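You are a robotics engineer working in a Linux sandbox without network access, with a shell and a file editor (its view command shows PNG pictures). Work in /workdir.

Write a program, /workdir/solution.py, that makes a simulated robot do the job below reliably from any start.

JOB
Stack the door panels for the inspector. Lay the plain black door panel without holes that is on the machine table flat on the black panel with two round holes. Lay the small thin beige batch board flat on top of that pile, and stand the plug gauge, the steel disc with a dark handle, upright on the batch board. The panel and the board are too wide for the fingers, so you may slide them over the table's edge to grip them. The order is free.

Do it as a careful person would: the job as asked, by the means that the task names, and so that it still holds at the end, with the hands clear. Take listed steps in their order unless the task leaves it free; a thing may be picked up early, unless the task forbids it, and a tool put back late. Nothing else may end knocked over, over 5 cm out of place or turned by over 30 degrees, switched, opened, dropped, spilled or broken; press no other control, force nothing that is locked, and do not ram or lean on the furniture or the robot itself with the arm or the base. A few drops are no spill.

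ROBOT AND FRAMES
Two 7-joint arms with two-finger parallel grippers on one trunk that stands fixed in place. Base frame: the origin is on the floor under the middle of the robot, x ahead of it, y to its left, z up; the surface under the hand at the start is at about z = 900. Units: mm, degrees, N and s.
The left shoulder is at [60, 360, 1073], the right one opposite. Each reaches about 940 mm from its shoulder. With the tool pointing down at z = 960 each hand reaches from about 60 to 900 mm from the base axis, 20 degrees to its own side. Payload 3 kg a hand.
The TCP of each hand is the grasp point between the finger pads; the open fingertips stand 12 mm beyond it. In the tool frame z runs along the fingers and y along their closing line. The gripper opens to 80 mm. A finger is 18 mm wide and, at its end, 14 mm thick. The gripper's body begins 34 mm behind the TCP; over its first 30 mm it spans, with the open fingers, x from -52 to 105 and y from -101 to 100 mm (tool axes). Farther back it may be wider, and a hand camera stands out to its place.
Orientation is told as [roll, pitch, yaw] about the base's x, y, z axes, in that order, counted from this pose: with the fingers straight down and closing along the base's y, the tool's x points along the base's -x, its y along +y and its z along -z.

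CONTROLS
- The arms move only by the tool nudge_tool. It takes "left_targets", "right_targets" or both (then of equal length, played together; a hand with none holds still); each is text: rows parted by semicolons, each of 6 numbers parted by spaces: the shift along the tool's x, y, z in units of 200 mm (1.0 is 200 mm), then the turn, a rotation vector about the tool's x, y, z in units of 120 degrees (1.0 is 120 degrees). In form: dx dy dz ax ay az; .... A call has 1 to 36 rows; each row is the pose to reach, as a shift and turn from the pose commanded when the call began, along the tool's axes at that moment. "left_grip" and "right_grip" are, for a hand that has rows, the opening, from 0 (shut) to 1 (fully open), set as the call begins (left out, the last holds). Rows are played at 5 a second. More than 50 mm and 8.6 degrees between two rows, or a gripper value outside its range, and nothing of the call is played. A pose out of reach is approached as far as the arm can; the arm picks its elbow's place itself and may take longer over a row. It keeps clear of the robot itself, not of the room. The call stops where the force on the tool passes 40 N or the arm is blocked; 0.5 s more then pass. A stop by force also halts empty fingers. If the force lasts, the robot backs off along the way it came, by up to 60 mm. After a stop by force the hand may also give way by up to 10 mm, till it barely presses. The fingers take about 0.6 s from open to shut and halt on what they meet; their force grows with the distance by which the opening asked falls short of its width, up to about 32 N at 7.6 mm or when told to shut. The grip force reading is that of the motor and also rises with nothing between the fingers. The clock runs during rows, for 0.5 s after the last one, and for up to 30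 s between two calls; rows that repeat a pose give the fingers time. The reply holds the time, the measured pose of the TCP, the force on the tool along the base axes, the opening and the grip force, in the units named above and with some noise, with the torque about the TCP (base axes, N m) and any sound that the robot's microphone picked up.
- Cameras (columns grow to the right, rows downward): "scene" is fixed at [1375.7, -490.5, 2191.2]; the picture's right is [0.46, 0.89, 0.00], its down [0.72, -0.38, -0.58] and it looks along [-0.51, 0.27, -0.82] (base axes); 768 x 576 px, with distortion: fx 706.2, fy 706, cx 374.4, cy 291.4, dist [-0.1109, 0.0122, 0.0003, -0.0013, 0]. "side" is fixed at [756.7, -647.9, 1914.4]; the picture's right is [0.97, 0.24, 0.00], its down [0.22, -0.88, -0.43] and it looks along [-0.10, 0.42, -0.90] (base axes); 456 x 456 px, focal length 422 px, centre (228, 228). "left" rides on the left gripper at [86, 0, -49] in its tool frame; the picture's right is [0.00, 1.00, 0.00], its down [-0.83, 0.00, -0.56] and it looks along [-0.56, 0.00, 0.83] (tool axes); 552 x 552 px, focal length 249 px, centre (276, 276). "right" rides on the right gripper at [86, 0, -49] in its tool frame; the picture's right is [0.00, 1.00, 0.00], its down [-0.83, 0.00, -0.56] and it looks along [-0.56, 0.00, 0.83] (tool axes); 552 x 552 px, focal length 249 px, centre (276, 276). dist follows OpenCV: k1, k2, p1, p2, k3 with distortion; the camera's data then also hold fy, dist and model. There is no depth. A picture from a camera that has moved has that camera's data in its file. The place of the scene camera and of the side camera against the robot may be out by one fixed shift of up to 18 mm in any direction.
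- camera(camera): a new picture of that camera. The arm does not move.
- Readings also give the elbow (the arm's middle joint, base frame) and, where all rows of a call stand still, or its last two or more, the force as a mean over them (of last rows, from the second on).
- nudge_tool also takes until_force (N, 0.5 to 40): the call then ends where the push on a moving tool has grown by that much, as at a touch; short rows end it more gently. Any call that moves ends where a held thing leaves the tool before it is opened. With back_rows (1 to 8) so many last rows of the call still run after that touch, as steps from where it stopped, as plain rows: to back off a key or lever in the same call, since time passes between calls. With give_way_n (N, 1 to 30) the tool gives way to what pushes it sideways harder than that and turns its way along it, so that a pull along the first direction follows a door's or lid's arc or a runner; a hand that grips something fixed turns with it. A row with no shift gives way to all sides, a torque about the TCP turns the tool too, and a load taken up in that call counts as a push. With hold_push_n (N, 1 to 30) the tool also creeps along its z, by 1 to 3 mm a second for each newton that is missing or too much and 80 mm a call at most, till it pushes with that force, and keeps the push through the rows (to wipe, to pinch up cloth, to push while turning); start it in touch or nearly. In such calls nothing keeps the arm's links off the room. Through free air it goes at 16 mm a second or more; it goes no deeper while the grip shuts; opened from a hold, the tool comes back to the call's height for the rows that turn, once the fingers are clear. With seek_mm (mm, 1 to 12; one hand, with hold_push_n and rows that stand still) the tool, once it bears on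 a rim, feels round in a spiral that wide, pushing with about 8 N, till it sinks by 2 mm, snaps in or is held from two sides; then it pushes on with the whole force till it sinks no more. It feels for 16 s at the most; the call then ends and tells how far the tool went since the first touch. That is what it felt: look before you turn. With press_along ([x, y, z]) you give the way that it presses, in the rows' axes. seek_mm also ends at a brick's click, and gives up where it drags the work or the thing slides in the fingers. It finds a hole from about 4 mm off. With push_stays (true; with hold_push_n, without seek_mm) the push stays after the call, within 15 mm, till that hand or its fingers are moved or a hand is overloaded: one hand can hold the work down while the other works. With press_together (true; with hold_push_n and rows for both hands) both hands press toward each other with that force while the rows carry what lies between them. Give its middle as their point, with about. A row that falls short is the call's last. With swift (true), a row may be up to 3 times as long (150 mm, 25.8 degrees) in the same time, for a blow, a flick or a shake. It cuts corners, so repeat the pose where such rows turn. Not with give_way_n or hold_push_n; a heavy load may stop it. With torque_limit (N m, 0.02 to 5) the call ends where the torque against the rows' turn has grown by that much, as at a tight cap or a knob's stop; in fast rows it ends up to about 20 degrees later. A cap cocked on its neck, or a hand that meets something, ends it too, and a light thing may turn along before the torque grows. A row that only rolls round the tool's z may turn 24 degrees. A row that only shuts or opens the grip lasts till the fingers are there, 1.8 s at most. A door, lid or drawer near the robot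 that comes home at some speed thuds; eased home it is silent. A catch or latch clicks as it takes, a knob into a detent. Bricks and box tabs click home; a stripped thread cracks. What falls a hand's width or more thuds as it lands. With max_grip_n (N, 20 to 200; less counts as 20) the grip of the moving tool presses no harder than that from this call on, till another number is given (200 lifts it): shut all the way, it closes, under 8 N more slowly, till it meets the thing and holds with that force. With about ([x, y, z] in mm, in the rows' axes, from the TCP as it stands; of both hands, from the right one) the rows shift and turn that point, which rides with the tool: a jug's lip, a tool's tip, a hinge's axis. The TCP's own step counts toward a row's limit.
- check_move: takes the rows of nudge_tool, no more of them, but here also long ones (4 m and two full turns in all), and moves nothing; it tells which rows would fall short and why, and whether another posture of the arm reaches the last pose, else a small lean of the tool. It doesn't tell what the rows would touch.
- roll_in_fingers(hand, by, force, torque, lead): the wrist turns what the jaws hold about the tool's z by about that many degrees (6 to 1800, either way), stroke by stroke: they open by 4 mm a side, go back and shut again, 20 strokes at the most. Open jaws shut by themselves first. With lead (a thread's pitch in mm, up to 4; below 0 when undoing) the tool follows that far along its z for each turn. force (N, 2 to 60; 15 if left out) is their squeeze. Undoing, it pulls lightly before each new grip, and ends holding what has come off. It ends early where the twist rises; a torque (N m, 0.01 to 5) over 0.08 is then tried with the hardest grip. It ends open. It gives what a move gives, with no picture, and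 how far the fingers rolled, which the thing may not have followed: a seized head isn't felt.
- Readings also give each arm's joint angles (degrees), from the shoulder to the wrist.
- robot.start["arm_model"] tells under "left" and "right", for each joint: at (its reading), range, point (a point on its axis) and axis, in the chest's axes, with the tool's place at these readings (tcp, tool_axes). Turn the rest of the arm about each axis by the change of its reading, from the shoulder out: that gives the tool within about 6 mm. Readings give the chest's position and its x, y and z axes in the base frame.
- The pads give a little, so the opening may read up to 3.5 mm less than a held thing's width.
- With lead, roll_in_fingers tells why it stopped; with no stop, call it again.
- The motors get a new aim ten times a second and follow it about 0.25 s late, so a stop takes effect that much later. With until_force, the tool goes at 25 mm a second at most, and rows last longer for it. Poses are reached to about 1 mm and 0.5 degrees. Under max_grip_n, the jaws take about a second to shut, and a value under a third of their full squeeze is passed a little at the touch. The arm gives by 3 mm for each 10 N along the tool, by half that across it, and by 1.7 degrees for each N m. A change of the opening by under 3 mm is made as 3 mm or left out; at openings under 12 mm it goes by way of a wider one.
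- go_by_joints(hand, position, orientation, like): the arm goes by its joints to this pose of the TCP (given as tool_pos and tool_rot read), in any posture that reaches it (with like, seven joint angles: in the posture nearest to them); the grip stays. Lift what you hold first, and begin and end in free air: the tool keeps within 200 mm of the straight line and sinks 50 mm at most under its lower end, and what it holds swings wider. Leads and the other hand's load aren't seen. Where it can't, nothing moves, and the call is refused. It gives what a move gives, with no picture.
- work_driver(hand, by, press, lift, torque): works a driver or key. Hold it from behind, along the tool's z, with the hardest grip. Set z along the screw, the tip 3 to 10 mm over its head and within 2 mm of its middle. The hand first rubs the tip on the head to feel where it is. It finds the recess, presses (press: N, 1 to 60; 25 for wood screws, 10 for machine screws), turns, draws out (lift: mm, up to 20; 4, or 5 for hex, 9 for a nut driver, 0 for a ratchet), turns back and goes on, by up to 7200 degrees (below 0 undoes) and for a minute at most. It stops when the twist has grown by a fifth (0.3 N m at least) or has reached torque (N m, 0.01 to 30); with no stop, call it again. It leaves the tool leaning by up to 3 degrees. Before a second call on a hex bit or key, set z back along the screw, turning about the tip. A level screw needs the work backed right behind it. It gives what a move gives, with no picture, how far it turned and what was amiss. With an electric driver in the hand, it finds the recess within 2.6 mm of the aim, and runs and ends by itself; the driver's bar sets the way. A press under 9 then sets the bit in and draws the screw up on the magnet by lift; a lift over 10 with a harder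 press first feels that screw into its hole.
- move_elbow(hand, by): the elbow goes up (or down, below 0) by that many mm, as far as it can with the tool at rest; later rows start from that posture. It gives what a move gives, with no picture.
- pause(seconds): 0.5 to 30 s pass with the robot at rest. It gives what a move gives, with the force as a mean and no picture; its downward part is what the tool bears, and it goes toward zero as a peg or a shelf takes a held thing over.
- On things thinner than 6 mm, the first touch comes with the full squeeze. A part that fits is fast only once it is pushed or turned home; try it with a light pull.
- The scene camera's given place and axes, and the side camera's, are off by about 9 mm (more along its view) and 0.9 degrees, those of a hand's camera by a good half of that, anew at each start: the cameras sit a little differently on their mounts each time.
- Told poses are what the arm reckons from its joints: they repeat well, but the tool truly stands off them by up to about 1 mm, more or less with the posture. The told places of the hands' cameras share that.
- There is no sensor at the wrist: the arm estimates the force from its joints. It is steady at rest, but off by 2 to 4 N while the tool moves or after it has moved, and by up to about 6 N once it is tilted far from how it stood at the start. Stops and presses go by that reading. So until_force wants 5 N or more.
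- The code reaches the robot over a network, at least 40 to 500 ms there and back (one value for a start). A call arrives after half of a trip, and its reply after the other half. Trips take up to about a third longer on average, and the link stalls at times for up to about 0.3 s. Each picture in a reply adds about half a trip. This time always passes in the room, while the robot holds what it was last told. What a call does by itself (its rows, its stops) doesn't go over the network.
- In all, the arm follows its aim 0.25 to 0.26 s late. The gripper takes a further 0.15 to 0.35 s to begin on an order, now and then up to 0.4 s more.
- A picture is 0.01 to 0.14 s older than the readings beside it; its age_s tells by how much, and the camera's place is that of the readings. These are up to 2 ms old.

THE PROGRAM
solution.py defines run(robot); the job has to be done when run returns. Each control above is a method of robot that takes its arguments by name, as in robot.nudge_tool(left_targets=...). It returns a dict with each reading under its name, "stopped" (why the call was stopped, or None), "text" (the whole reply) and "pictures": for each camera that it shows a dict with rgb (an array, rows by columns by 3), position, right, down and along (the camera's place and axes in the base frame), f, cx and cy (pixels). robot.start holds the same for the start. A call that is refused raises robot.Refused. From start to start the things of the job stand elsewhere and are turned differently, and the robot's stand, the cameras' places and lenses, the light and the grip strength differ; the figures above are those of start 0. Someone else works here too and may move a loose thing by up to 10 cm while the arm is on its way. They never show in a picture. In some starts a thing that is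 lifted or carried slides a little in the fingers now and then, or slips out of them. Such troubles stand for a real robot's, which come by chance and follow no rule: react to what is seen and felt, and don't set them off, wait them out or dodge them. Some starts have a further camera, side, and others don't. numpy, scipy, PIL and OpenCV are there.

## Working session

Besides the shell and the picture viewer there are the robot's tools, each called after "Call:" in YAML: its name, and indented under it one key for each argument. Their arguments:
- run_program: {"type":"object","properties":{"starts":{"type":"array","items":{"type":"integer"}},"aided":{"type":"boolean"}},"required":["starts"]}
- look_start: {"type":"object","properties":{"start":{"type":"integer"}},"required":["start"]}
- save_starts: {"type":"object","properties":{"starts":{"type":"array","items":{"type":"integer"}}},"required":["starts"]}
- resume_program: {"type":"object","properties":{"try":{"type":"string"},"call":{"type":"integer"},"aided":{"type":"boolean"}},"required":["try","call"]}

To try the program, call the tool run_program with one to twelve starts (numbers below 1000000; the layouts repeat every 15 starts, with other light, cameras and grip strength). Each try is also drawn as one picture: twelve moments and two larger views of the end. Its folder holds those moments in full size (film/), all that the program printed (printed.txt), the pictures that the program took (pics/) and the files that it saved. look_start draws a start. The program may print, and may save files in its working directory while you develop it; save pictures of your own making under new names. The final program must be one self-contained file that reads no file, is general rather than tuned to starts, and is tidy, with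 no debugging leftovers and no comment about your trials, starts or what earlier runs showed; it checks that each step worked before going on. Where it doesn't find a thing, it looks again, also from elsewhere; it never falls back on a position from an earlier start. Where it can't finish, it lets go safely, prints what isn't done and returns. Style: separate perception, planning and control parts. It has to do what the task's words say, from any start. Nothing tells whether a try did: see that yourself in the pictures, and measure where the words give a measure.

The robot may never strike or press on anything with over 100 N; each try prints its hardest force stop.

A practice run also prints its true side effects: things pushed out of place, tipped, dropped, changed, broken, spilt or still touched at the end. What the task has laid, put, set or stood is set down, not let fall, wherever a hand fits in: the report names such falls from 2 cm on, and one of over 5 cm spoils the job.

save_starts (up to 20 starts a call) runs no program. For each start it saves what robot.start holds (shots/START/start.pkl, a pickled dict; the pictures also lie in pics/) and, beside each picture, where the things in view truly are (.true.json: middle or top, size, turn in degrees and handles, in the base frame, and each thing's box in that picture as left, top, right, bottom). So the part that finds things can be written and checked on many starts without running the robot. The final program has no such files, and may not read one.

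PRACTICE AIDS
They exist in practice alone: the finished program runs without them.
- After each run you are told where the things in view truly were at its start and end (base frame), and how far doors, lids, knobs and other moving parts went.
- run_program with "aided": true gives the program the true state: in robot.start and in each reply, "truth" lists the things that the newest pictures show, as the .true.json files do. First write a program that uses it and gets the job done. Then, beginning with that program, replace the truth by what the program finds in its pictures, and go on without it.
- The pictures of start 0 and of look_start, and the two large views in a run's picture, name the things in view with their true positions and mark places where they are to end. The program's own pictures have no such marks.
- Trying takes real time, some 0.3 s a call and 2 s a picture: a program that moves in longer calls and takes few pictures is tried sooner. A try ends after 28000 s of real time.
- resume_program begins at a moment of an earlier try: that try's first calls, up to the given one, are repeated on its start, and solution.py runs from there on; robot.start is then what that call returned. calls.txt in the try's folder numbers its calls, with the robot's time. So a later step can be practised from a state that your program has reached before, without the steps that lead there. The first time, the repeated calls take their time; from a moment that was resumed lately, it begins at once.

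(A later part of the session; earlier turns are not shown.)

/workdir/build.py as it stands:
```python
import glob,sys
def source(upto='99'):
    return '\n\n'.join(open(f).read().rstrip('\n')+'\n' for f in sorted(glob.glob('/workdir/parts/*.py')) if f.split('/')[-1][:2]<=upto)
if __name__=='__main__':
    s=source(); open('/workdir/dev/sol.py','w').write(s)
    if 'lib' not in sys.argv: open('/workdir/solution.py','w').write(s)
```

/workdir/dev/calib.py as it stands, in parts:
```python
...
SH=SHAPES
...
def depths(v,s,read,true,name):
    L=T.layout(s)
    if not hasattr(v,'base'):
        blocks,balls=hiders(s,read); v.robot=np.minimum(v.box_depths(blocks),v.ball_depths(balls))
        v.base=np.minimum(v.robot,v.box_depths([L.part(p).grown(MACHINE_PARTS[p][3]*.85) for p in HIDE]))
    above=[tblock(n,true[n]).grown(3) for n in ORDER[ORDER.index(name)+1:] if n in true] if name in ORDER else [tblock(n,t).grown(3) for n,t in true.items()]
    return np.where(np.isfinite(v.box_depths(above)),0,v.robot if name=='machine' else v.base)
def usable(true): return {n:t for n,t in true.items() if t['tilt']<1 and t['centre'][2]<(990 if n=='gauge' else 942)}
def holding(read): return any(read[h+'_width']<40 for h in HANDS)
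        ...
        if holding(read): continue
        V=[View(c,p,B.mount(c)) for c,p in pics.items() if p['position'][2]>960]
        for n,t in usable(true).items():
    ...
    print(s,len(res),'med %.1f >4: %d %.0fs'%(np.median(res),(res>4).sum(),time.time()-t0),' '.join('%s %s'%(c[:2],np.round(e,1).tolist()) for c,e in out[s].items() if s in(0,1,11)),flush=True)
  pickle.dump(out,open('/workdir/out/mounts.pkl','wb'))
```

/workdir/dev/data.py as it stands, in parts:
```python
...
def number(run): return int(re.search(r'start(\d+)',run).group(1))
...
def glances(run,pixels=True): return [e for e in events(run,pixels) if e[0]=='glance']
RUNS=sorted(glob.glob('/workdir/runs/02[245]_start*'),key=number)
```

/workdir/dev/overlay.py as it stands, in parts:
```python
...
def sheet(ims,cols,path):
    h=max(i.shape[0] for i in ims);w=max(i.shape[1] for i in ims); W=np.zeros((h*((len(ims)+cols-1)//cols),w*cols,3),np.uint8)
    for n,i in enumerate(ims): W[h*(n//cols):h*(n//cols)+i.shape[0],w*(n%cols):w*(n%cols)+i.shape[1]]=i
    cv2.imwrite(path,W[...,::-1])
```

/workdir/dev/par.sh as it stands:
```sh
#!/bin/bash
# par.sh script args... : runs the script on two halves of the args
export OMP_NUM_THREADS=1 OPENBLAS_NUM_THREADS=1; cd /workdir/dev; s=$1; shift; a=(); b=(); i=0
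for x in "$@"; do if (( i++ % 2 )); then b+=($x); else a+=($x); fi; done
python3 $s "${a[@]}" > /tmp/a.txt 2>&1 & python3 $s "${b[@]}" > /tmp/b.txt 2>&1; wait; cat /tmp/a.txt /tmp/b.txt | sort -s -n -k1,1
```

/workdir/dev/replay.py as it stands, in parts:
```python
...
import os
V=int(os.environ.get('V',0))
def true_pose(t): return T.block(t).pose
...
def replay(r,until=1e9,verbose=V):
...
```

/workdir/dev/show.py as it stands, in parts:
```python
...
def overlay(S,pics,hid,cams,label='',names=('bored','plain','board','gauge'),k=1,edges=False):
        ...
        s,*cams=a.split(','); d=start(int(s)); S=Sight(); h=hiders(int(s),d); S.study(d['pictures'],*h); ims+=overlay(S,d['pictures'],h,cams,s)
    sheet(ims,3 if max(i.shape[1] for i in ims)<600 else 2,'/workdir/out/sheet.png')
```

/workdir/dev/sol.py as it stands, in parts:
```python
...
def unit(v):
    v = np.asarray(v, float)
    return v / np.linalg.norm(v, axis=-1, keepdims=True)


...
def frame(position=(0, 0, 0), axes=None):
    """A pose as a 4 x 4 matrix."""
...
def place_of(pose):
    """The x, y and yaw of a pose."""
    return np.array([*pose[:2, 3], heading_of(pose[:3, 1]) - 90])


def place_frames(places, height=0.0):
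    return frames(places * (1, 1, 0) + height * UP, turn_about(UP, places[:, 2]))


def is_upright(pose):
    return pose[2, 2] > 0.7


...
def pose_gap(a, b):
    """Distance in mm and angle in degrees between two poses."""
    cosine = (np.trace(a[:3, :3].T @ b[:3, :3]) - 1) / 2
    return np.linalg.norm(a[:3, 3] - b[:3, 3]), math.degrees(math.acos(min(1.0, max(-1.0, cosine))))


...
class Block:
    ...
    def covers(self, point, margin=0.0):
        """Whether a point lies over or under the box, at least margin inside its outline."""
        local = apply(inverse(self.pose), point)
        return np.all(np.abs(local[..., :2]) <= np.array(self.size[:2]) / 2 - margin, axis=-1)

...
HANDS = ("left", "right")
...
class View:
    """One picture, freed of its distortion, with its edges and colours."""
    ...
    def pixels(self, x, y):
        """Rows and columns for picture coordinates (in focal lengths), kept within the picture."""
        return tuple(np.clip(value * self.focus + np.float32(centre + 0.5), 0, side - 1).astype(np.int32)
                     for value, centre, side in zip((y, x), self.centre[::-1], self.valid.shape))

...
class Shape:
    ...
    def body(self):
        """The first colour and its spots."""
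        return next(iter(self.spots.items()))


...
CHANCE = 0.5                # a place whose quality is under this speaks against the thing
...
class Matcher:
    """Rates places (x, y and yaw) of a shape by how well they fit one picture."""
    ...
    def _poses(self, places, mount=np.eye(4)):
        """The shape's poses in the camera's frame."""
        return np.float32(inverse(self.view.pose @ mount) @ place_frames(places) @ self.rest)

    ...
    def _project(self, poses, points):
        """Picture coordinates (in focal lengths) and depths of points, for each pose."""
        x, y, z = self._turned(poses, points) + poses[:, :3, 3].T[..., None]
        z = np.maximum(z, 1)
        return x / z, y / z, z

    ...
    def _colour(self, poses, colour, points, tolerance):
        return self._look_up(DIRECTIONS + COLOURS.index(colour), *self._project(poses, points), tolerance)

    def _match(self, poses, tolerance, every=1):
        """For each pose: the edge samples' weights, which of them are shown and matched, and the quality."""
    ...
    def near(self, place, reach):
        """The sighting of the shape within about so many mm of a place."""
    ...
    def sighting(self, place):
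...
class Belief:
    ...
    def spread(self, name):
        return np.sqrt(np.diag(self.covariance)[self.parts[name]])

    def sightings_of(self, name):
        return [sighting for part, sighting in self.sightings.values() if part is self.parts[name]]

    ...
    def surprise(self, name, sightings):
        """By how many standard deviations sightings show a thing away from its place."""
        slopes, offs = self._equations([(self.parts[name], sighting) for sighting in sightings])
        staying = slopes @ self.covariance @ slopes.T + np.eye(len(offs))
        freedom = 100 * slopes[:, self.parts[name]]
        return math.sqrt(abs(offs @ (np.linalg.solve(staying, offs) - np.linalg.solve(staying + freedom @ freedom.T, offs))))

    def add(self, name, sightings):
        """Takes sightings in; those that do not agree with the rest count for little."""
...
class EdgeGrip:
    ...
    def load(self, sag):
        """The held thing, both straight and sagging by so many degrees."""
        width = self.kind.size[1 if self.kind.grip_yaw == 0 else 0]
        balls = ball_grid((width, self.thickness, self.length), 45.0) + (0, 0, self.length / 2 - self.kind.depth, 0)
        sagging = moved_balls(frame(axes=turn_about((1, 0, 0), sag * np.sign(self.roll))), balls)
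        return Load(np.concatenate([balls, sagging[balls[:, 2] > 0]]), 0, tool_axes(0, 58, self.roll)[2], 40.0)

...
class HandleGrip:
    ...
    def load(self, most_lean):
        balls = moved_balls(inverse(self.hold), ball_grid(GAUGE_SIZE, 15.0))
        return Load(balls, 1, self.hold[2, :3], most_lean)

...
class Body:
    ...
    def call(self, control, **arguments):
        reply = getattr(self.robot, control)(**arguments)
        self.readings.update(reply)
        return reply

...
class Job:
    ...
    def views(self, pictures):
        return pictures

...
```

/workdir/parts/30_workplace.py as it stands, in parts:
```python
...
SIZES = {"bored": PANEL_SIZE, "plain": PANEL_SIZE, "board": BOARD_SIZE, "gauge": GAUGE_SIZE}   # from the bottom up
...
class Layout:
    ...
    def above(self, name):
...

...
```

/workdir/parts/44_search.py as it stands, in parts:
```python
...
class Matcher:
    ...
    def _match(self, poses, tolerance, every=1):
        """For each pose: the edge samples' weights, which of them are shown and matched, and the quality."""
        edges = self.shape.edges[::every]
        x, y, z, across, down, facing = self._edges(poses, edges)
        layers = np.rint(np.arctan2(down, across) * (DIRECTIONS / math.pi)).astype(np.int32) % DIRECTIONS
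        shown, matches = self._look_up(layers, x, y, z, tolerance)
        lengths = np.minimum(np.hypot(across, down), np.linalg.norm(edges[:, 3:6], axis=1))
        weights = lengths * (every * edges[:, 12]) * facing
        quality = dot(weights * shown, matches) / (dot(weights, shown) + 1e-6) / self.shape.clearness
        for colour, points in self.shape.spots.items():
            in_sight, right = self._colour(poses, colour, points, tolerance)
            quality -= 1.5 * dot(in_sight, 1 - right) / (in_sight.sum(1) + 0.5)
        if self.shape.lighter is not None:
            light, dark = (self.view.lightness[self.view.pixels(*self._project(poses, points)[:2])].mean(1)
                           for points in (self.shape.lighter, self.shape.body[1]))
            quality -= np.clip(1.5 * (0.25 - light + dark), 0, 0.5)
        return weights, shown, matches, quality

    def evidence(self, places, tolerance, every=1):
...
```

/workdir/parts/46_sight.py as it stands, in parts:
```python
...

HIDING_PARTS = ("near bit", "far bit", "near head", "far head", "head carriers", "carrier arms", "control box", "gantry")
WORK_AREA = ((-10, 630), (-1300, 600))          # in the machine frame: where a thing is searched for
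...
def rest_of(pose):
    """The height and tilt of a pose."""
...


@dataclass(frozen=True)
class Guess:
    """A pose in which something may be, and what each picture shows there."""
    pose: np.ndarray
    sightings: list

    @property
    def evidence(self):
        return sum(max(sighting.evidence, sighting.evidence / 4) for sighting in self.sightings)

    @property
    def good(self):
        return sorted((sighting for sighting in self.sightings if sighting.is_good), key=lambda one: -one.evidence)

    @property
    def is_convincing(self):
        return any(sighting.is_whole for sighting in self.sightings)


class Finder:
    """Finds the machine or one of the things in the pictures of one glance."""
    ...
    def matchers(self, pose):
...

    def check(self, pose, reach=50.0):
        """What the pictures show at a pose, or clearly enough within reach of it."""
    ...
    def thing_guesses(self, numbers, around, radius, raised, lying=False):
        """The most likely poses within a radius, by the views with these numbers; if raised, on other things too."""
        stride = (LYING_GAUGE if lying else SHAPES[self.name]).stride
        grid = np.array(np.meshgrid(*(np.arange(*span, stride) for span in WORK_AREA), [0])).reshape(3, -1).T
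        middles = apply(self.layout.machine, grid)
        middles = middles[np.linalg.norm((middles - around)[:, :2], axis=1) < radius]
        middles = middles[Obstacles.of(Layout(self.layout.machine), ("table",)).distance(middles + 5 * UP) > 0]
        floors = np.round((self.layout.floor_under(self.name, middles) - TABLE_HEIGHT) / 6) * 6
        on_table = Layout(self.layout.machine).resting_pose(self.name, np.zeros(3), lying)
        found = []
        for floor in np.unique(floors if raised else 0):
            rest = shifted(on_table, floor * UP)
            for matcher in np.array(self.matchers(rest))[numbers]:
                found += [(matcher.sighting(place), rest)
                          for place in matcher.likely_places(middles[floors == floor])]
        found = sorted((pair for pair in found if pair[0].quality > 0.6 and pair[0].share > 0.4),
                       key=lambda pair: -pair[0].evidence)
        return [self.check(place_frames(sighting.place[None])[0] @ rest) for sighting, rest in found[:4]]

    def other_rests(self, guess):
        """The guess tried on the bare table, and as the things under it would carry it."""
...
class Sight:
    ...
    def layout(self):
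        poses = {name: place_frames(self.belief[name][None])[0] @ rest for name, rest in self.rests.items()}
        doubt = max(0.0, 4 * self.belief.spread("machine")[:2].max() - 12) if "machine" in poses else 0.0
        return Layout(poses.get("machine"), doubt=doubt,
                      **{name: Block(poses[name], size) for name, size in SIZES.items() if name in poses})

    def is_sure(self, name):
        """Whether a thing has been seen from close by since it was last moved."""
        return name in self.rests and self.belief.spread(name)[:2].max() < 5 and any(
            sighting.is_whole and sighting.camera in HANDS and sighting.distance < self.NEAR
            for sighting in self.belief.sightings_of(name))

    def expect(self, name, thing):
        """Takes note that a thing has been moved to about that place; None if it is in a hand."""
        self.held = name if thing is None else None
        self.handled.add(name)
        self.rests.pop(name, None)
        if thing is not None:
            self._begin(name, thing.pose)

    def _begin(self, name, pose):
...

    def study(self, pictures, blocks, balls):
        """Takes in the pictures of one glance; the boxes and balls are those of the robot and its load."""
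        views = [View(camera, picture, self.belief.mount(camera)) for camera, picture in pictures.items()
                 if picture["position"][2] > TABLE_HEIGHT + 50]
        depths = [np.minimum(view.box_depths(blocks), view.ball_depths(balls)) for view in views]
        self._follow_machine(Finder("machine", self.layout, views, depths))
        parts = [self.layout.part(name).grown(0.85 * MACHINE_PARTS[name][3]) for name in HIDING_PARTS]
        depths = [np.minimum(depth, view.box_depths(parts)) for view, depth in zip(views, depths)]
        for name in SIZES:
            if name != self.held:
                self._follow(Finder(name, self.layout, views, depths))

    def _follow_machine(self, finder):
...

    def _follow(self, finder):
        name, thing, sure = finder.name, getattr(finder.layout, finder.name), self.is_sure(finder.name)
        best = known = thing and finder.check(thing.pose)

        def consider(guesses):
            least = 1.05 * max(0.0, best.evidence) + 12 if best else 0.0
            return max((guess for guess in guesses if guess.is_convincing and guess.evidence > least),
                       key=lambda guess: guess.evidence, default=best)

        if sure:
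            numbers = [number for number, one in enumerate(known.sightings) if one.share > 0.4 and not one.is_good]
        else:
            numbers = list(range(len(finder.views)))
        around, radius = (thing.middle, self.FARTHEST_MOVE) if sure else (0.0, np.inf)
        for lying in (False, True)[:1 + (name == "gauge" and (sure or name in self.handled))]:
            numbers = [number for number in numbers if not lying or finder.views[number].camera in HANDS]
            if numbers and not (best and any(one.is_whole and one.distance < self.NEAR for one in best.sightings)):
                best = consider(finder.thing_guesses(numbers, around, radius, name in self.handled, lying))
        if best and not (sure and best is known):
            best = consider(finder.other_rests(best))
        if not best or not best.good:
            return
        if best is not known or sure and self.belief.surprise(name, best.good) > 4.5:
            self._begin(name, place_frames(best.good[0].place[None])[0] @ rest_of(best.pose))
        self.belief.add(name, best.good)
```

```bash
cd /workdir && python3 - <<'EOF'
p='parts/30_workplace.py'; s=open(p).read()
s=s.replace('''    @property
    def table_height(self):
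''','''    def is_covered(self, name):
        """Whether a thing of the same size lies on this one."""
        thing = getattr(self, name)
        return thing is not None and any(upper.size == thing.size and thing.covers(upper.middle, -40)
                                         and upper.top > thing.top + 5 for upper in self.above(name))

    @property
    def table_height(self):
''')
open(p,'w').write(s)
p='parts/46_sight.py'; s=open(p).read()
a=s.index('    def is_sure(self, name):'); b=s.index('    def expect(self')
s=s[:a]+'''    def is_sure(self, name):
        """Whether a thing has been seen from close by since it was last moved, or cannot be seen any better."""
        return name in self.rests and (self.layout.is_covered(name) or self.belief.spread(name)[:2].max() < 5 and any(
            self._is_close(sighting) and sighting.is_whole for sighting in self.belief.sightings_of(name)))

    def _is_close(self, sighting):
        return sighting.camera in HANDS and sighting.distance < self.NEAR

'''+s[b:]
s=s.replace('''        for name in SIZES:
            if name != self.held:
                self._follow(Finder(name, self.layout, views, depths))
''','''        for name in sorted(SIZES, key=self.layout.is_covered):
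            if name != self.held:
                follow = self._follow_covered if self.layout.is_covered(name) else self._follow
                follow(Finder(name, self.layout, views, depths))
''')
a=s.index('    def _follow(self, finder):')
s=s[:a]+'''    def _follow_covered(self, finder):
        """Little shows of a covered thing, so it keeps its place unless another fits far better."""
        pose = getattr(finder.layout, finder.name).pose
        poses = [moved_to(pose, matcher.near(place_of(pose), self.FARTHEST_MOVE).place) for matcher in finder.matchers(pose)]
        others = [finder.check(other, 10.0) for other in poses if np.any(np.greater(pose_gap(pose, other), (20, 8)))]
        best = max(others, key=lambda guess: guess.evidence, default=None)
        print("   covered", best and round(best.evidence), round(finder.check(pose, 10.0).evidence)) if DEBUG else 0  # DEV
        if best and best.good and best.evidence > 1.3 * max(0.0, finder.check(pose, 10.0).evidence) + 60:
            self._begin(finder.name, best.pose)
            self.belief.add(finder.name, best.good)

    def _follow(self, finder):
        name, thing, sure = finder.name, getattr(finder.layout, finder.name), self.is_sure(finder.name)
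        known = thing and finder.check(thing.pose)
        best = self._search(finder, known, sure)
        if best and best.good:
            if best is not known or sure and self.belief.surprise(name, best.good) > 4.5:
                self._begin(name, moved_to(best.pose, best.good[0].place))
            self.belief.add(name, best.good)
        elif sure and self._is_missed(name, known):
            self._begin(name, thing.pose)

    def _search(self, finder, known, sure):
        """The best guess at a thing: the known one, unless it is in doubt and another is clearly better."""
        name, best = finder.name, known

        def consider(guesses):
            least = 1.05 * max(0.0, best.evidence) + 12 if best else 0.0
            return max((guess for guess in guesses if guess.is_convincing and guess.evidence > least),
                       key=lambda guess: guess.evidence, default=best)

        if sure:
            numbers = [number for number, one in enumerate(known.sightings) if one.share > 0.4 and not one.is_good]
        else:
            numbers = list(range(len(finder.views)))
        around, radius = (known.pose[:3, 3], self.FARTHEST_MOVE) if sure else (0.0, np.inf)
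        for lying in (False, True)[:1 + (name == "gauge" and (sure or name in self.handled))]:
            numbers = [number for number in numbers if not lying or finder.views[number].camera in HANDS]
            if numbers and not (best and any(one.is_whole and self._is_close(one) for one in best.sightings)):
                best = consider(finder.thing_guesses(numbers, around, radius, name in self.handled, lying))
        return consider(finder.other_rests(best)) if best and not (sure and best is known) else best

    def _is_missed(self, name, guess):
        """Whether a camera that ought to show a thing at its place clearly does not."""
        witnesses = {sighting.camera for sighting in self.belief.sightings_of(name)} - set(HANDS)
        return any(one.share > 0.7 and one.quality < CHANCE and (self._is_close(one) or one.camera in witnesses)
                   for one in guess.sightings)
'''
s=s.replace('''@dataclass(frozen=True)
class Guess:''','''def moved_to(pose, place):
    """The pose with the same height and tilt at another place."""
    return place_frames(place[None])[0] @ rest_of(pose)


@dataclass(frozen=True)
class Guess:''')
s=s.replace('self.check(place_frames(sighting.place[None])[0] @ rest)','self.check(moved_to(rest, sighting.place))')
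s=s.replace('''{name: place_frames(self.belief[name][None])[0] @ rest for''','''{name: moved_to(rest, self.belief[name]) for''')
s=s.replace('HIDING_PARTS = (','DEBUG = 0  # DEV\nHIDING_PARTS = (',1)
open(p,'w').write(s)
p='dev/replay.py'; s=open(p).read()
s=s.replace("V=int(os.environ.get('V',0))","V=int(os.environ.get('V',0)); sol.DEBUG=int(os.environ.get('D',0))")
open(p,'w').write(s)
EOF
python3 build.py lib; time D=1 dev/par.sh replay.py 7 8 9 10 11 12 13 14 34 > out/replay.txt; grep -v covered out/replay.txt | cut -c1-170 | head -90; grep covered out/replay.txt | awk '{printf "%s/%s ", $2,$3}'
```

```text
Traceback (most recent call last):
  File "/workdir/dev/replay.py", line 47, in <module>
    for a in sys.argv[1:]: replay([r for r in RUNS if number(r)==int(a)][0])
                           ~~~~~~^^^^^^^^^^^^^^^^^^^^^^^^^^^^^^^^^^^^^^^^^^^
  File "/workdir/dev/replay.py", line 28, in replay
    blocks,balls=hiders(s,read); hid=(blocks+held_blocks(read,S),balls); before={n:(S.belief.parts[n][0],S.is_sure(n)) for n in S.rests}
                                                                                                         ~~~~~~~~~^^^
  File "/workdir/dev/sol.py", line 1084, in is_sure
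    and upper.top > thing.top + 5 for upper in self.above(name))
                                               ~~~~~~~~~~^^^^^^
  File "/workdir/dev/sol.py", line 447, in above
    return list(self.without(*list(SIZES)[:list(SIZES).index(name) + 1]).things().values())
                                           ~~~~~~~~~~~~~~~~~^^^^^^
ValueError: 'machine' is not in list
Traceback (most recent call last):
  File "/workdir/dev/replay.py", line 47, in <module>
    for a in sys.argv[1:]: replay([r for r in RUNS if number(r)==int(a)][0])
                           ~~~~~~^^^^^^^^^^^^^^^^^^^^^^^^^^^^^^^^^^^^^^^^^^^
  File "/workdir/dev/replay.py", line 28, in replay
    blocks,balls=hiders(s,read); hid=(blocks+held_blocks(read,S),balls); before={n:(S.belief.parts[n][0],S.is_sure(n)) for n in S.rests}
                                                                                                         ~~~~~~~~~^^^
  File "/workdir/dev/sol.py", line 1084, in is_sure
    and upper.top > thing.top + 5 for upper in self.above(name))
                                               ~~~~~~~~~~^^^^^^
  File "/workdir/dev/sol.py", line 447, in above
    return list(self.without(*list(SIZES)[:list(SIZES).index(name) + 1]).things().values())
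                                           ~~~~~~~~~~~~~~~~~^^^^^^
ValueError: 'machine' is not in list
name/in "/workdir/dev/sol.py",/line name/in "/workdir/dev/sol.py",/line 
real	0m8.799s
user	0m16.772s
sys	0m0.489s
```

```bash
cd /workdir && sed -i 's/for n in S.rests}/for n in S.rests if n!="machine"}/' dev/replay.py; time D=1 dev/par.sh replay.py 7 8 9 10 11 12 13 14 34 > out/replay.txt; grep -v covered out/replay.txt | cut -c1-170 | head -90; grep covered out/replay.txt | awk '{printf "%s/%s ", $2,$3}'
```

```text
7 SUM glances 20 time 19 max 7 machine -1,-2 0.1d pla 0.7/3.7 bor 2.5/5.3 boa 2.2/3.7 gau 0.6/5.8
8 call 192 ['right'] 0.6s pla* 1,-6,0 0.4d
8 call 200 ['right'] 0.4s pla(MOVED) 2,0,0 -0.0d
8 call 212 ['right'] 1.8s plain UNSURE
8 SUM glances 29 time 26 max 7 machine 1,-0 -0.1d pla 2.2/6.5 bor 1.2/1.4 boa 1.2/2.1 gau 1.3/5.4
9 call 114 ['right'] 0.6s pla(MOVED) 1,-2,0 -0.1d
9 call 154 ['right'] 1.8s plain UNSURE
9 SUM glances 21 time 23 max 8 machine 0,-3 0.0d pla 1.4/1.9 bor 0.5/0.9 boa 1.2/1.7 gau 1.2/1.5
10 call 18 [] 1.1s gau* 3,6,0 0.0d
10 SUM glances 19 time 20 max 9 machine -1,-1 0.1d pla 1.7/3.4 bor 1.3/3.3 boa 1.6/4.1 gau 1.9/6.5
11 call 0 ['right', 'left'] 7.2s bor* -6,-4,0 0.4d | boa* -9,-6,0 0.5d | gau* -7,-2,0 0.0d
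11 call 18 [] 0.6s bor* -7,-4,0 0.5d | boa* -9,-7,0 0.5d | gau* -8,-1,0 0.0d
11 call 203 ['right'] 0.6s boa(MOVED) 6,-11,0 -4.8d
11 SUM glances 31 time 24 max 7 machine -0,-2 0.0d pla 0.7/1.9 bor 0.3/7.7 boa 0.5/10.9 gau 1.7/7.7
12 call 0 ['right', 'left'] 7.9s boa* 5,4,0 -0.5d
12 call 139 ['left'] 0.5s pla(MOVED) 1,0,0 -0.3d
12 call 174 ['left'] 1.6s plain UNSURE
12 call 245 ['left'] 1.0s gau*(MOVED) 120,-4,-24 0.0d
12 SUM glances 27 time 29 max 8 machine -1,2 0.1d pla 0.4/2.3 bor 1.5/4.2 boa 0.9/6.2 gau 2.1/119.6
13 call 103 ['right'] 0.7s boa* 37,76,0 -0.1d
13 call 106 [] 0.5s boa* 37,76,0 -0.1d
13 call 109 ['right'] 0.7s boa*(MOVED) 3,-1,0 -0.3d
13 SUM glances 24 time 20 max 8 machine 2,-2 -0.1d pla 1.9/3.1 bor 1.5/2.3 boa 1.6/84.7 gau 1.7/2.4
14 call 23 ['right'] 0.4s pla* -5,-4,0 0.7d
14 call 80 ['right'] 0.5s gau*(MOVED) -1,1,0 0.0d
14 call 234 ['right'] 0.5s pla(MOVED) 1,2,0 -0.6d
14 SUM glances 22 time 19 max 8 machine -0,-4 0.0d pla 1.7/6.3 bor 1.6/2.5 boa 1.6/2.5 gau 1.9/3.9
34 call 0 ['right', 'left'] 7.4s pla* -6,-3,0 -0.2d | bor* -9,-2,0 -0.3d
34 call 18 [] 0.5s pla* -6,-3,0 -0.2d | bor* -8,-2,0 -0.2d
34 SUM glances 20 time 17 max 7 machine 0,-2 -0.0d pla 1.3/7.1 bor 1.4/8.9 boa 2.4/2.9 gau 1.0/2.6
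None/672 None/534 None/319 -63/346 -93/377 None/288 281/309 None/307 157/422 -126/272 None/329 None/488 -184/448 -277/542 -305/445 -340/498 None/426 351/436 -162/470 48/352 69/430 -275/447 None/275 22/104 None/187 72/116 None/101 47/122 None/130 None/71 -21/70 None/87 -16/68 None/65 5/105 169/201 -84/71 None/65 -51/422 -1/389 264/369 -314/365 -293/397 -21/377 -269/387 -172/404 -295/367 None/369 None/375 -6/430 -226/256 -19/388 -34/384 None/403 272/405 79/477 None/356 None/389 None/415 -224/391 -160/396 None/433 None/388 -217/308 4/400 None/302 None/293 31/405 -94/364 382/404 None/295 15/331 20/303 262/254 215/204 None/456 265/343 None/333 None/348 253/449 209/262 349/491 220/262 255/259 197/443 229/275 214/288 236/461 357/490 365/454 313/322 176/228 118/334 263/305 None/330 353/304 None/185 None/164 -37/240 235/224 215/238 171/220 207/199 -69/282 395/333 None/713 103/421 202/488 123/321 163/281 253/278 255/258 271/269 162/246 240/253 -235/330 101/224 
real	1m48.470s
user	3m22.425s
sys	0m2.590s
```

```bash
cd /workdir && cat > dev/rshow.py <<'EOF'
"""rshow.py start,call[,cam...] : overlay after replaying up to that call"""
from replay import *
from show import overlay
from overlay import sheet
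import contextlib,io
ims=[]
for a in sys.argv[1:]:
    s,call,*cams=a.split(','); r=s if '/' in s else [r for r in RUNS if number(r)==int(s)][0]
    with contextlib.redirect_stdout(io.StringIO()): S,pics,hid=replay(r,int(call))
    ims+=overlay(S,pics,hid,cams or list(pics),'%d/%s'%(number(r),call))
sheet(ims,3 if max(i.shape[1] for i in ims)<600 else 2,'/workdir/out/sheet.png')
EOF
cd dev; export OMP_NUM_THREADS=1; python3 rshow.py 13,103 12,245,left
```

```text
(no output)
```

View /workdir/out/sheet.png

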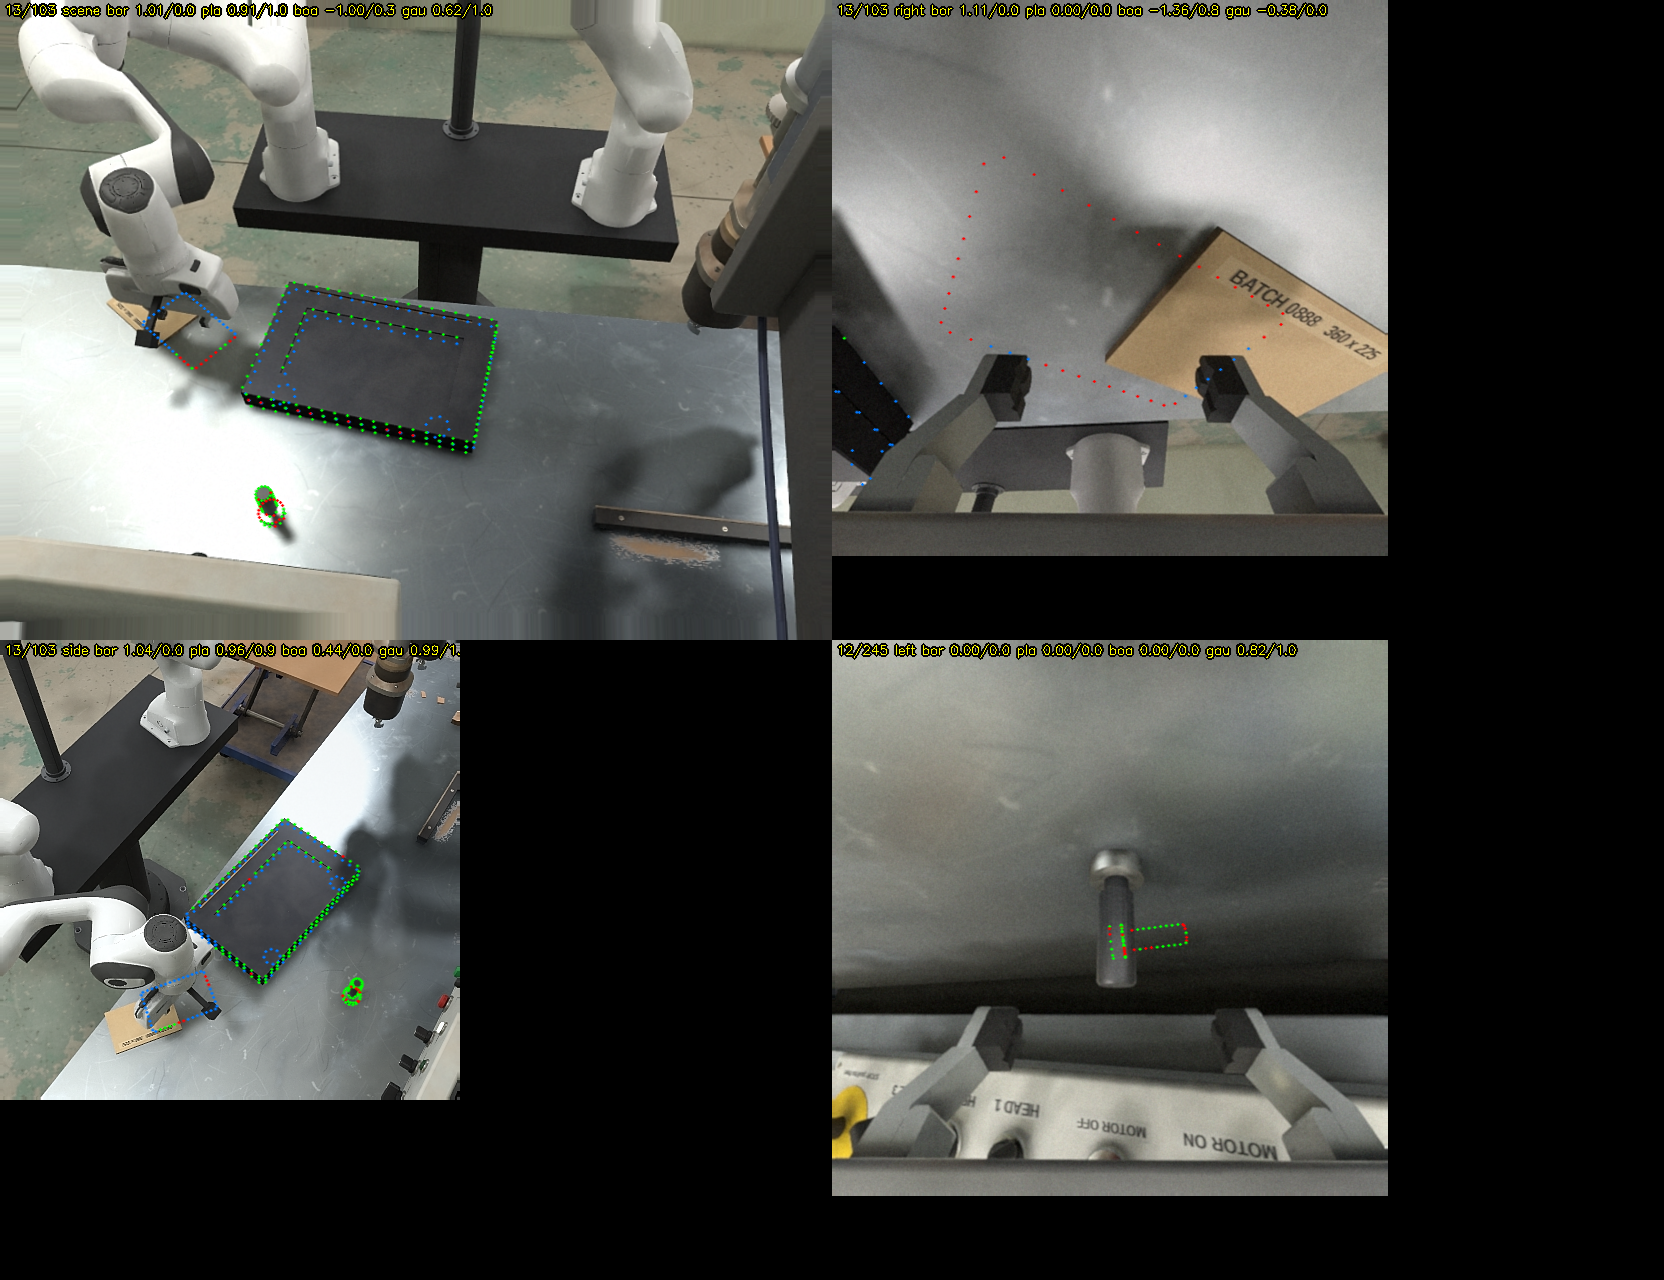

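```bash
cd /workdir/dev && cat > gq.py <<'EOF'
"""Quality parts of the gauge at its true place in all hand views."""
from calib import *
mounts=pickle.load(open('/workdir/out/mounts.pkl','rb'))
for a in sys.argv[1:]:
    r=[r for r in RUNS if number(r)==int(a)][0]; s=int(a)
    for _,call,pics,read,true in glances(r):
        t=usable(true).get('gauge')
        if not t or holding(read): continue
        for c,p in pics.items():
            if c not in HANDS or np.linalg.norm(np.subtract(t['centre'],p['position']))>450: continue
            v=View(c,p,mounts[s][c]); m=Matcher(v,SH['gauge'],frame((0,0,t['centre'][2])),depths(v,s,read,true,'gauge')); g=m.near(np.array([*t['centre'][:2],0.]),6)
            if g.share<.5: continue
            poses=m._poses(g.place[None]); w,sh,ma,q=m._match(poses,0.); e=(w*sh*ma).sum()/(w*sh).sum()/.8
            light,dark=(v.lightness[v.pixels(*m._project(poses,pts)[:2])].mean() for pts in (m.shape.lighter,m.shape.body[1]))
            el=np.degrees(np.arcsin(unit(v.eye-t['centre'])[2]))
            print(s,call,'d%.0f el%.0f q %.2f edges %.2f black %.1f l-d %.2f lum %.0f off %.1f'%(g.distance,el,g.quality,e,m._colour(poses,*m.shape.body,0.)[1].mean(),light-dark,np.exp(dark)-20,np.linalg.norm(g.place[:2]-t['centre'][:2])))
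EOF
./par.sh gq.py 0 1 2 3 5 6 7 8 9 10 11 12 13 14 34 > ../out/gq.txt; wc -l ../out/gq.txt; awk '$6<0.9' ../out/gq.txt
```

```text
82 ../out/gq.txt
0 128 d395 el56 q 0.77 edges 0.77 black 1.0 l-d 0.27 lum 35 off 0.4
0 253 d150 el74 q 0.84 edges 0.84 black 1.0 l-d 0.48 lum 40 off 1.1
1 121 d431 el-4 q 0.21 edges 0.71 black 1.0 l-d -0.49 lum 77 off 2.0
1 148 d433 el51 q 0.86 edges 0.86 black 1.0 l-d 0.44 lum 45 off 0.8
1 209 d155 el55 q 0.88 edges 0.88 black 1.0 l-d 0.69 lum 56 off 1.2
2 202 d137 el16 q 0.51 edges 0.96 black 1.0 l-d -0.05 lum 71 off 4.5
10 205 d148 el37 q 0.87 edges 0.90 black 1.0 l-d 0.23 lum 53 off 3.0
12 208 d143 el22 q 0.68 edges 0.82 black 1.0 l-d 0.16 lum 53 off 0.8
12 245 d150 el21 q 0.45 edges 0.87 black 1.0 l-d -0.03 lum 82 off 1.7
12 266 d148 el22 q 0.55 edges 0.81 black 1.0 l-d 0.08 lum 66 off 1.4
14 23 d447 el46 q 0.81 edges 0.92 black 1.0 l-d 0.18 lum 49 off 3.2
14 95 d425 el-4 q 0.14 edges 0.64 black 1.0 l-d -0.30 lum 45 off 3.5
14 173 d446 el49 q 0.89 edges 0.89 black 1.0 l-d 0.31 lum 36 off 1.1
34 173 d137 el24 q 0.73 edges 0.82 black 1.0 l-d 0.19 lum 53 off 3.2
```

```bash
cd /workdir && python3 - <<'EOF'
p='parts/44_search.py'; s=open(p).read()
old=s[s.index("        if self.shape.lighter is not None:"):s.index("        return weights, shown, matches, quality")]
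new='''        if self.shape.lighter is not None:
            light, dark = (self.view.lightness[self.view.pixels(*self._project(poses, points)[:2])].mean(1)
                           for points in (self.shape.lighter, self.shape.body[1]))
            steepness = unit(poses[:, :3, 3]) @ -self.view.pose[2, :3]      # seen from low down, steel mirrors the room
            quality -= np.clip(1.5 * (0.25 - light + dark), 0, 0.5) * np.clip((steepness - 0.4) / 0.3, 0, 1)
'''
s=s.replace(old,new); open(p,'w').write(s)
p='parts/46_sight.py'; s=open(p).read()
a=s.index('    def is_sure(self, name):'); b=s.index('    def _is_close(self')
s=s[:a]+'''    def is_sure(self, name):
        """Whether a thing has been seen from close by since it was last moved, or cannot be seen any better."""
        if name not in self.rests or self.layout.is_covered(name):
            return name in self.rests
        close = sum(self._is_close(sighting) and sighting.is_whole for sighting in self.belief.sightings_of(name))
        return close >= (1 if is_upright(self.rests[name]) else 2) and self.belief.spread(name)[:2].max() < 5

'''+s[b:]
s=s.replace("one.share > 0.7 and one.quality < CHANCE and","one.share > 0.4 and one.quality < 0.3 and")
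s=s.replace('''            if best is not known or sure and self.belief.surprise(name, best.good) > 4.5:
''','''            if DEBUG and sure and (best is not known or self.belief.surprise(name, best.good) > 4.5):  # DEV
                print("   moved", name, best is known, [(one.camera, np.round(one.place - self.belief[name], 1).tolist(), round(float(one.quality), 2), round(float(one.share), 2), round(self.belief.surprise(name, [one]), 1)) for one in best.good])  # DEV
            if best is not known or sure and self.belief.surprise(name, best.good) > 4.5:
''')
open(p,'w').write(s)
EOF
python3 build.py lib; time D=1 dev/par.sh replay.py 8 9 11 12 13 14 > out/replay.txt; grep -v covered out/replay.txt | cut -c1-230 | head -90
```

```text
   moved plain True [('side', [3.8, 3.8, -0.3], 1.01, 1.0, 3.2), ('scene', [6.6, 4.4, -0.6], 0.87, 1.0, 4.3)]
   moved board True [('scene', [-0.9, -0.3, -0.3], 1.06, 1.0, 0.6), ('right', [6.9, -11.9, -5.1], 0.93, 0.26, 11.7)]
   moved plain True [('scene', [-0.0, 0.6, 0.2], 1.0, 1.0, 0.7), ('side', [0.9, -0.6, -0.3], 0.93, 1.0, 1.0), ('right', [0.9, -14.1, -1.0], 1.04, 0.0, 9.7)]
   moved plain True [('scene', [0.6, 0.3, -0.1], 0.98, 0.92, 0.5), ('side', [0.3, 0.3, -0.2], 1.01, 0.54, 0.4), ('left', [-4.7, -7.8, -3.4], 0.98, 0.0, 10.7)]
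   moved gauge True [('right', [8.1, -14.7, -0.0], 1.01, 1.0, 10.7), ('scene', [6.3, -19.1, -0.0], 0.97, 1.0, 7.6), ('side', [6.3, -17.5, -0.0], 0.85, 1.0, 8.1)]
   moved plain True [('scene', [-0.6, 0.3, -0.1], 0.95, 0.99, 0.6), ('side', [1.6, 0.9, -0.4], 1.04, 0.51, 1.5), ('right', [4.1, 8.1, -1.4], 1.04, 0.0, 8.5)]
8 call 192 ['right'] 0.6s pla* 1,-6,0 0.4d
8 call 200 ['right'] 0.4s pla(MOVED) 2,0,0 -0.0d
8 call 212 ['right'] 1.6s plain UNSURE
8 SUM glances 29 time 25 max 7 machine 1,-0 -0.1d pla 2.2/6.5 bor 1.2/1.4 boa 1.2/2.1 gau 1.3/5.4
9 call 114 ['right'] 0.5s pla(MOVED) 1,-2,0 -0.1d
9 call 154 ['right'] 1.6s plain UNSURE
9 SUM glances 21 time 22 max 8 machine 0,-3 0.0d pla 1.4/1.9 bor 0.5/0.9 boa 1.2/1.7 gau 1.2/1.5
11 call 0 ['right', 'left'] 6.6s bor* -6,-4,0 0.4d | boa* -9,-6,0 0.5d | gau* -7,-2,0 0.0d
11 call 18 [] 0.6s bor* -7,-4,0 0.5d | boa* -9,-7,0 0.5d | gau* -8,-1,0 0.0d
11 call 203 ['right'] 0.6s boa(MOVED) 6,-11,0 -4.8d
11 SUM glances 31 time 24 max 7 machine -0,-2 0.0d pla 0.7/1.9 bor 0.3/7.7 boa 0.5/10.9 gau 1.7/7.7
12 call 0 ['right', 'left'] 7.2s boa* 5,4,0 -0.5d
12 call 139 ['left'] 0.6s pla(MOVED) 1,-0,0 -0.1d
12 call 174 ['left'] 1.8s plain UNSURE
12 SUM glances 27 time 28 max 7 machine -1,2 0.1d pla 0.6/2.3 bor 1.5/4.2 boa 0.9/6.2 gau 2.0/2.4
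13 call 103 ['right'] 0.7s boa(MOVED) 37,76,0 -0.1d
13 SUM glances 24 time 21 max 8 machine 2,-3 -0.0d pla 1.9/3.1 bor 1.4/2.3 boa 1.4/3.2 gau 1.8/2.4
14 call 23 ['right'] 0.4s pla* -5,-4,0 0.7d
14 call 80 ['right'] 0.5s gau*(MOVED) -1,1,0 0.0d
14 call 234 ['right'] 0.6s pla(MOVED) 1,2,0 -0.6d
14 SUM glances 22 time 20 max 8 machine -0,-4 0.0d pla 1.7/6.3 bor 1.6/2.5 boa 1.6/2.5 gau 1.9/3.9
real	1m13.330s
user	2m22.860s
sys	0m2.548s
```

```bash
cd /workdir/dev; python3 - <<'EOF'
import pickle,numpy as np,glob
from data import RUNS,number
for r in RUNS:
    log=[e for e in pickle.load(open(r+'/log.pkl','rb')) if e[0]!='expect']
    for i,(name,args,rep) in enumerate(log):
        if rep and rep.get('stopped') and 'left the tool' in rep['stopped']:
            h='left' if 'left_targets' in args or args.get('hand')=='left' else 'right'
            print('==',number(r),i,name,rep['stopped'][:150])
            for j in range(i-3,i+2):
                n2,a2,r2=log[j]
                if r2 and h+'_tool_pos' in r2: print('  ',j,n2,r2['time_s'],r2[h+'_tool_pos'],r2[h+'_width'],[(t['name'][:5],t['centre'],t['tilt']) for t in r2.get('truth',[]) if t['name'] in('plug gauge','batch board') and np.linalg.norm(np.subtract(t['centre'],r2[h+'_tool_pos']))<170],[r2[k] for k in r2 if 'sound' in k or 'heard' in k])
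EOF
```

```text
== 3 74 nudge_tool stopped in row 6 (right hand): the held thing left the tool; the commanded pose is now the measured one
   71 nudge_tool 112.1 [628.5, -260.6, 928.2] 49.9 [] []
   72 nudge_tool 115.3 [564.6, -224.8, 927.3] 49.9 [] []
   73 nudge_tool 117.8 [507.3, -181.7, 927.9] 49.9 [] []
   74 nudge_tool 119.5 [475.4, -152.6, 930.0] 41.8 [] []
   75 nudge_tool 121.4 [472.9, -149.5, 930.1] 41.6 [] []
== 6 69 nudge_tool stopped in row 8 (left hand): the held thing left the tool; the commanded pose is now the measured one
   66 nudge_tool 122.0 [396.7, 446.1, 927.9] 59.8 [] []
   67 nudge_tool 124.3 [396.9, 446.1, 928.0] 49.9 [] []
   68 nudge_tool 128.2 [400.4, 355.8, 927.6] 49.9 [] []
   69 nudge_tool 130.6 [408.0, 294.3, 930.4] 41.9 [] []
   70 nudge_tool 133.5 [413.4, 253.6, 929.9] 42.1 [] []
== 8 57 nudge_tool stopped in row 8 (left hand): the held thing left the tool; the commanded pose is now the measured one
   54 nudge_tool 98.1 [735.4, -31.3, 928.2] 60.0 [] []
   55 nudge_tool 100.4 [735.4, -31.4, 928.1] 49.8 [] []
   56 nudge_tool 104.5 [752.9, 12.7, 927.3] 49.8 [] []
   57 nudge_tool 106.7 [764.6, 29.8, 930.1] 39.9 [] []
   58 nudge_tool 109.2 [772.0, 37.8, 930.0] 43.9 [] []
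== 8 165 nudge_tool stopped in row 7 (right hand): the held thing left the tool; the commanded pose is now the measured one
   165 nudge_tool 325.2 [80.6, -810.8, 1056.8] 0.0 [('batch', [57.0, -819.0, 904.0], 2)] []
   166 nudge_tool 327.5 [80.8, -810.8, 1057.1] 80.0 [('batch', [57.0, -819.0, 903.0], 0)] []
== 8 242 nudge_tool stopped in row 13 (right hand): the held thing left the tool; the commanded pose is now the measured one
   242 nudge_tool 463.8 [619.3, -581.8, 996.7] 0.0 [('plug ', [643.0, -567.0, 938.0], 0)] []
   243 nudge_tool 466.3 [619.2, -581.9, 996.6] 80.0 [('plug ', [643.0, -567.0, 938.0], 0)] []
== 11 311 nudge_tool stopped in row 4 (left hand): the held thing left the tool; the commanded pose is now the measured one
   309 nudge_tool 565.4 [641.5, 190.9, 954.2] 79.9 [('plug ', [642.0, 191.0, 938.0], 0)] []
   310 nudge_tool 568.1 [641.8, 191.3, 954.5] 21.1 [('plug ', [642.0, 191.0, 939.0], 0)] []
   311 nudge_tool 569.9 [643.6, 179.6, 993.9] 0.0 [('plug ', [643.0, 184.0, 938.0], 0)] []
   312 nudge_tool 572.2 [643.6, 179.7, 993.7] 79.9 [('plug ', [643.0, 184.0, 938.0], 0)] []
== 12 213 nudge_tool stopped in row 4 (right hand): the held thing left the tool; the commanded pose is now the measured one
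   211 nudge_tool 348.0 [863.8, -25.6, 954.7] 80.0 [('plug ', [864.0, -26.0, 938.0], 0)] []
   212 nudge_tool 350.6 [863.7, -25.1, 954.5] 20.9 [('plug ', [864.0, -25.0, 939.0], 0)] []
   213 nudge_tool 352.1 [844.1, -26.0, 990.0] 0.0 [('plug ', [856.0, -26.0, 938.0], 0)] []
   214 nudge_tool 354.3 [844.2, -26.1, 989.7] 80.0 [('plug ', [856.0, -26.0, 938.0], 0)] []
== 12 250 nudge_tool stopped in row 4 (left hand): the held thing left the tool; the commanded pose is now the measured one
   248 nudge_tool 404.8 [856.1, -25.7, 954.9] 80.0 [('plug ', [856.0, -26.0, 938.0], 0)] []
   249 nudge_tool 407.4 [856.2, -25.7, 954.9] 20.9 [('plug ', [856.0, -26.0, 939.0], 0)] []
   250 nudge_tool 408.9 [837.4, -19.2, 989.9] 0.0 [('plug ', [852.0, -25.0, 938.0], 0)] []
   251 nudge_tool 411.1 [837.6, -19.0, 989.8] 79.5 [('plug ', [852.0, -25.0, 938.0], 0)] []
== 14 243 nudge_tool stopped in row 8 (right hand): the held thing left the tool; the commanded pose is now the measured one
   243 nudge_tool 396.8 [676.4, -126.5, 1010.7] 0.0 [('plug ', [660.0, -92.0, 939.0], 0)] []
```

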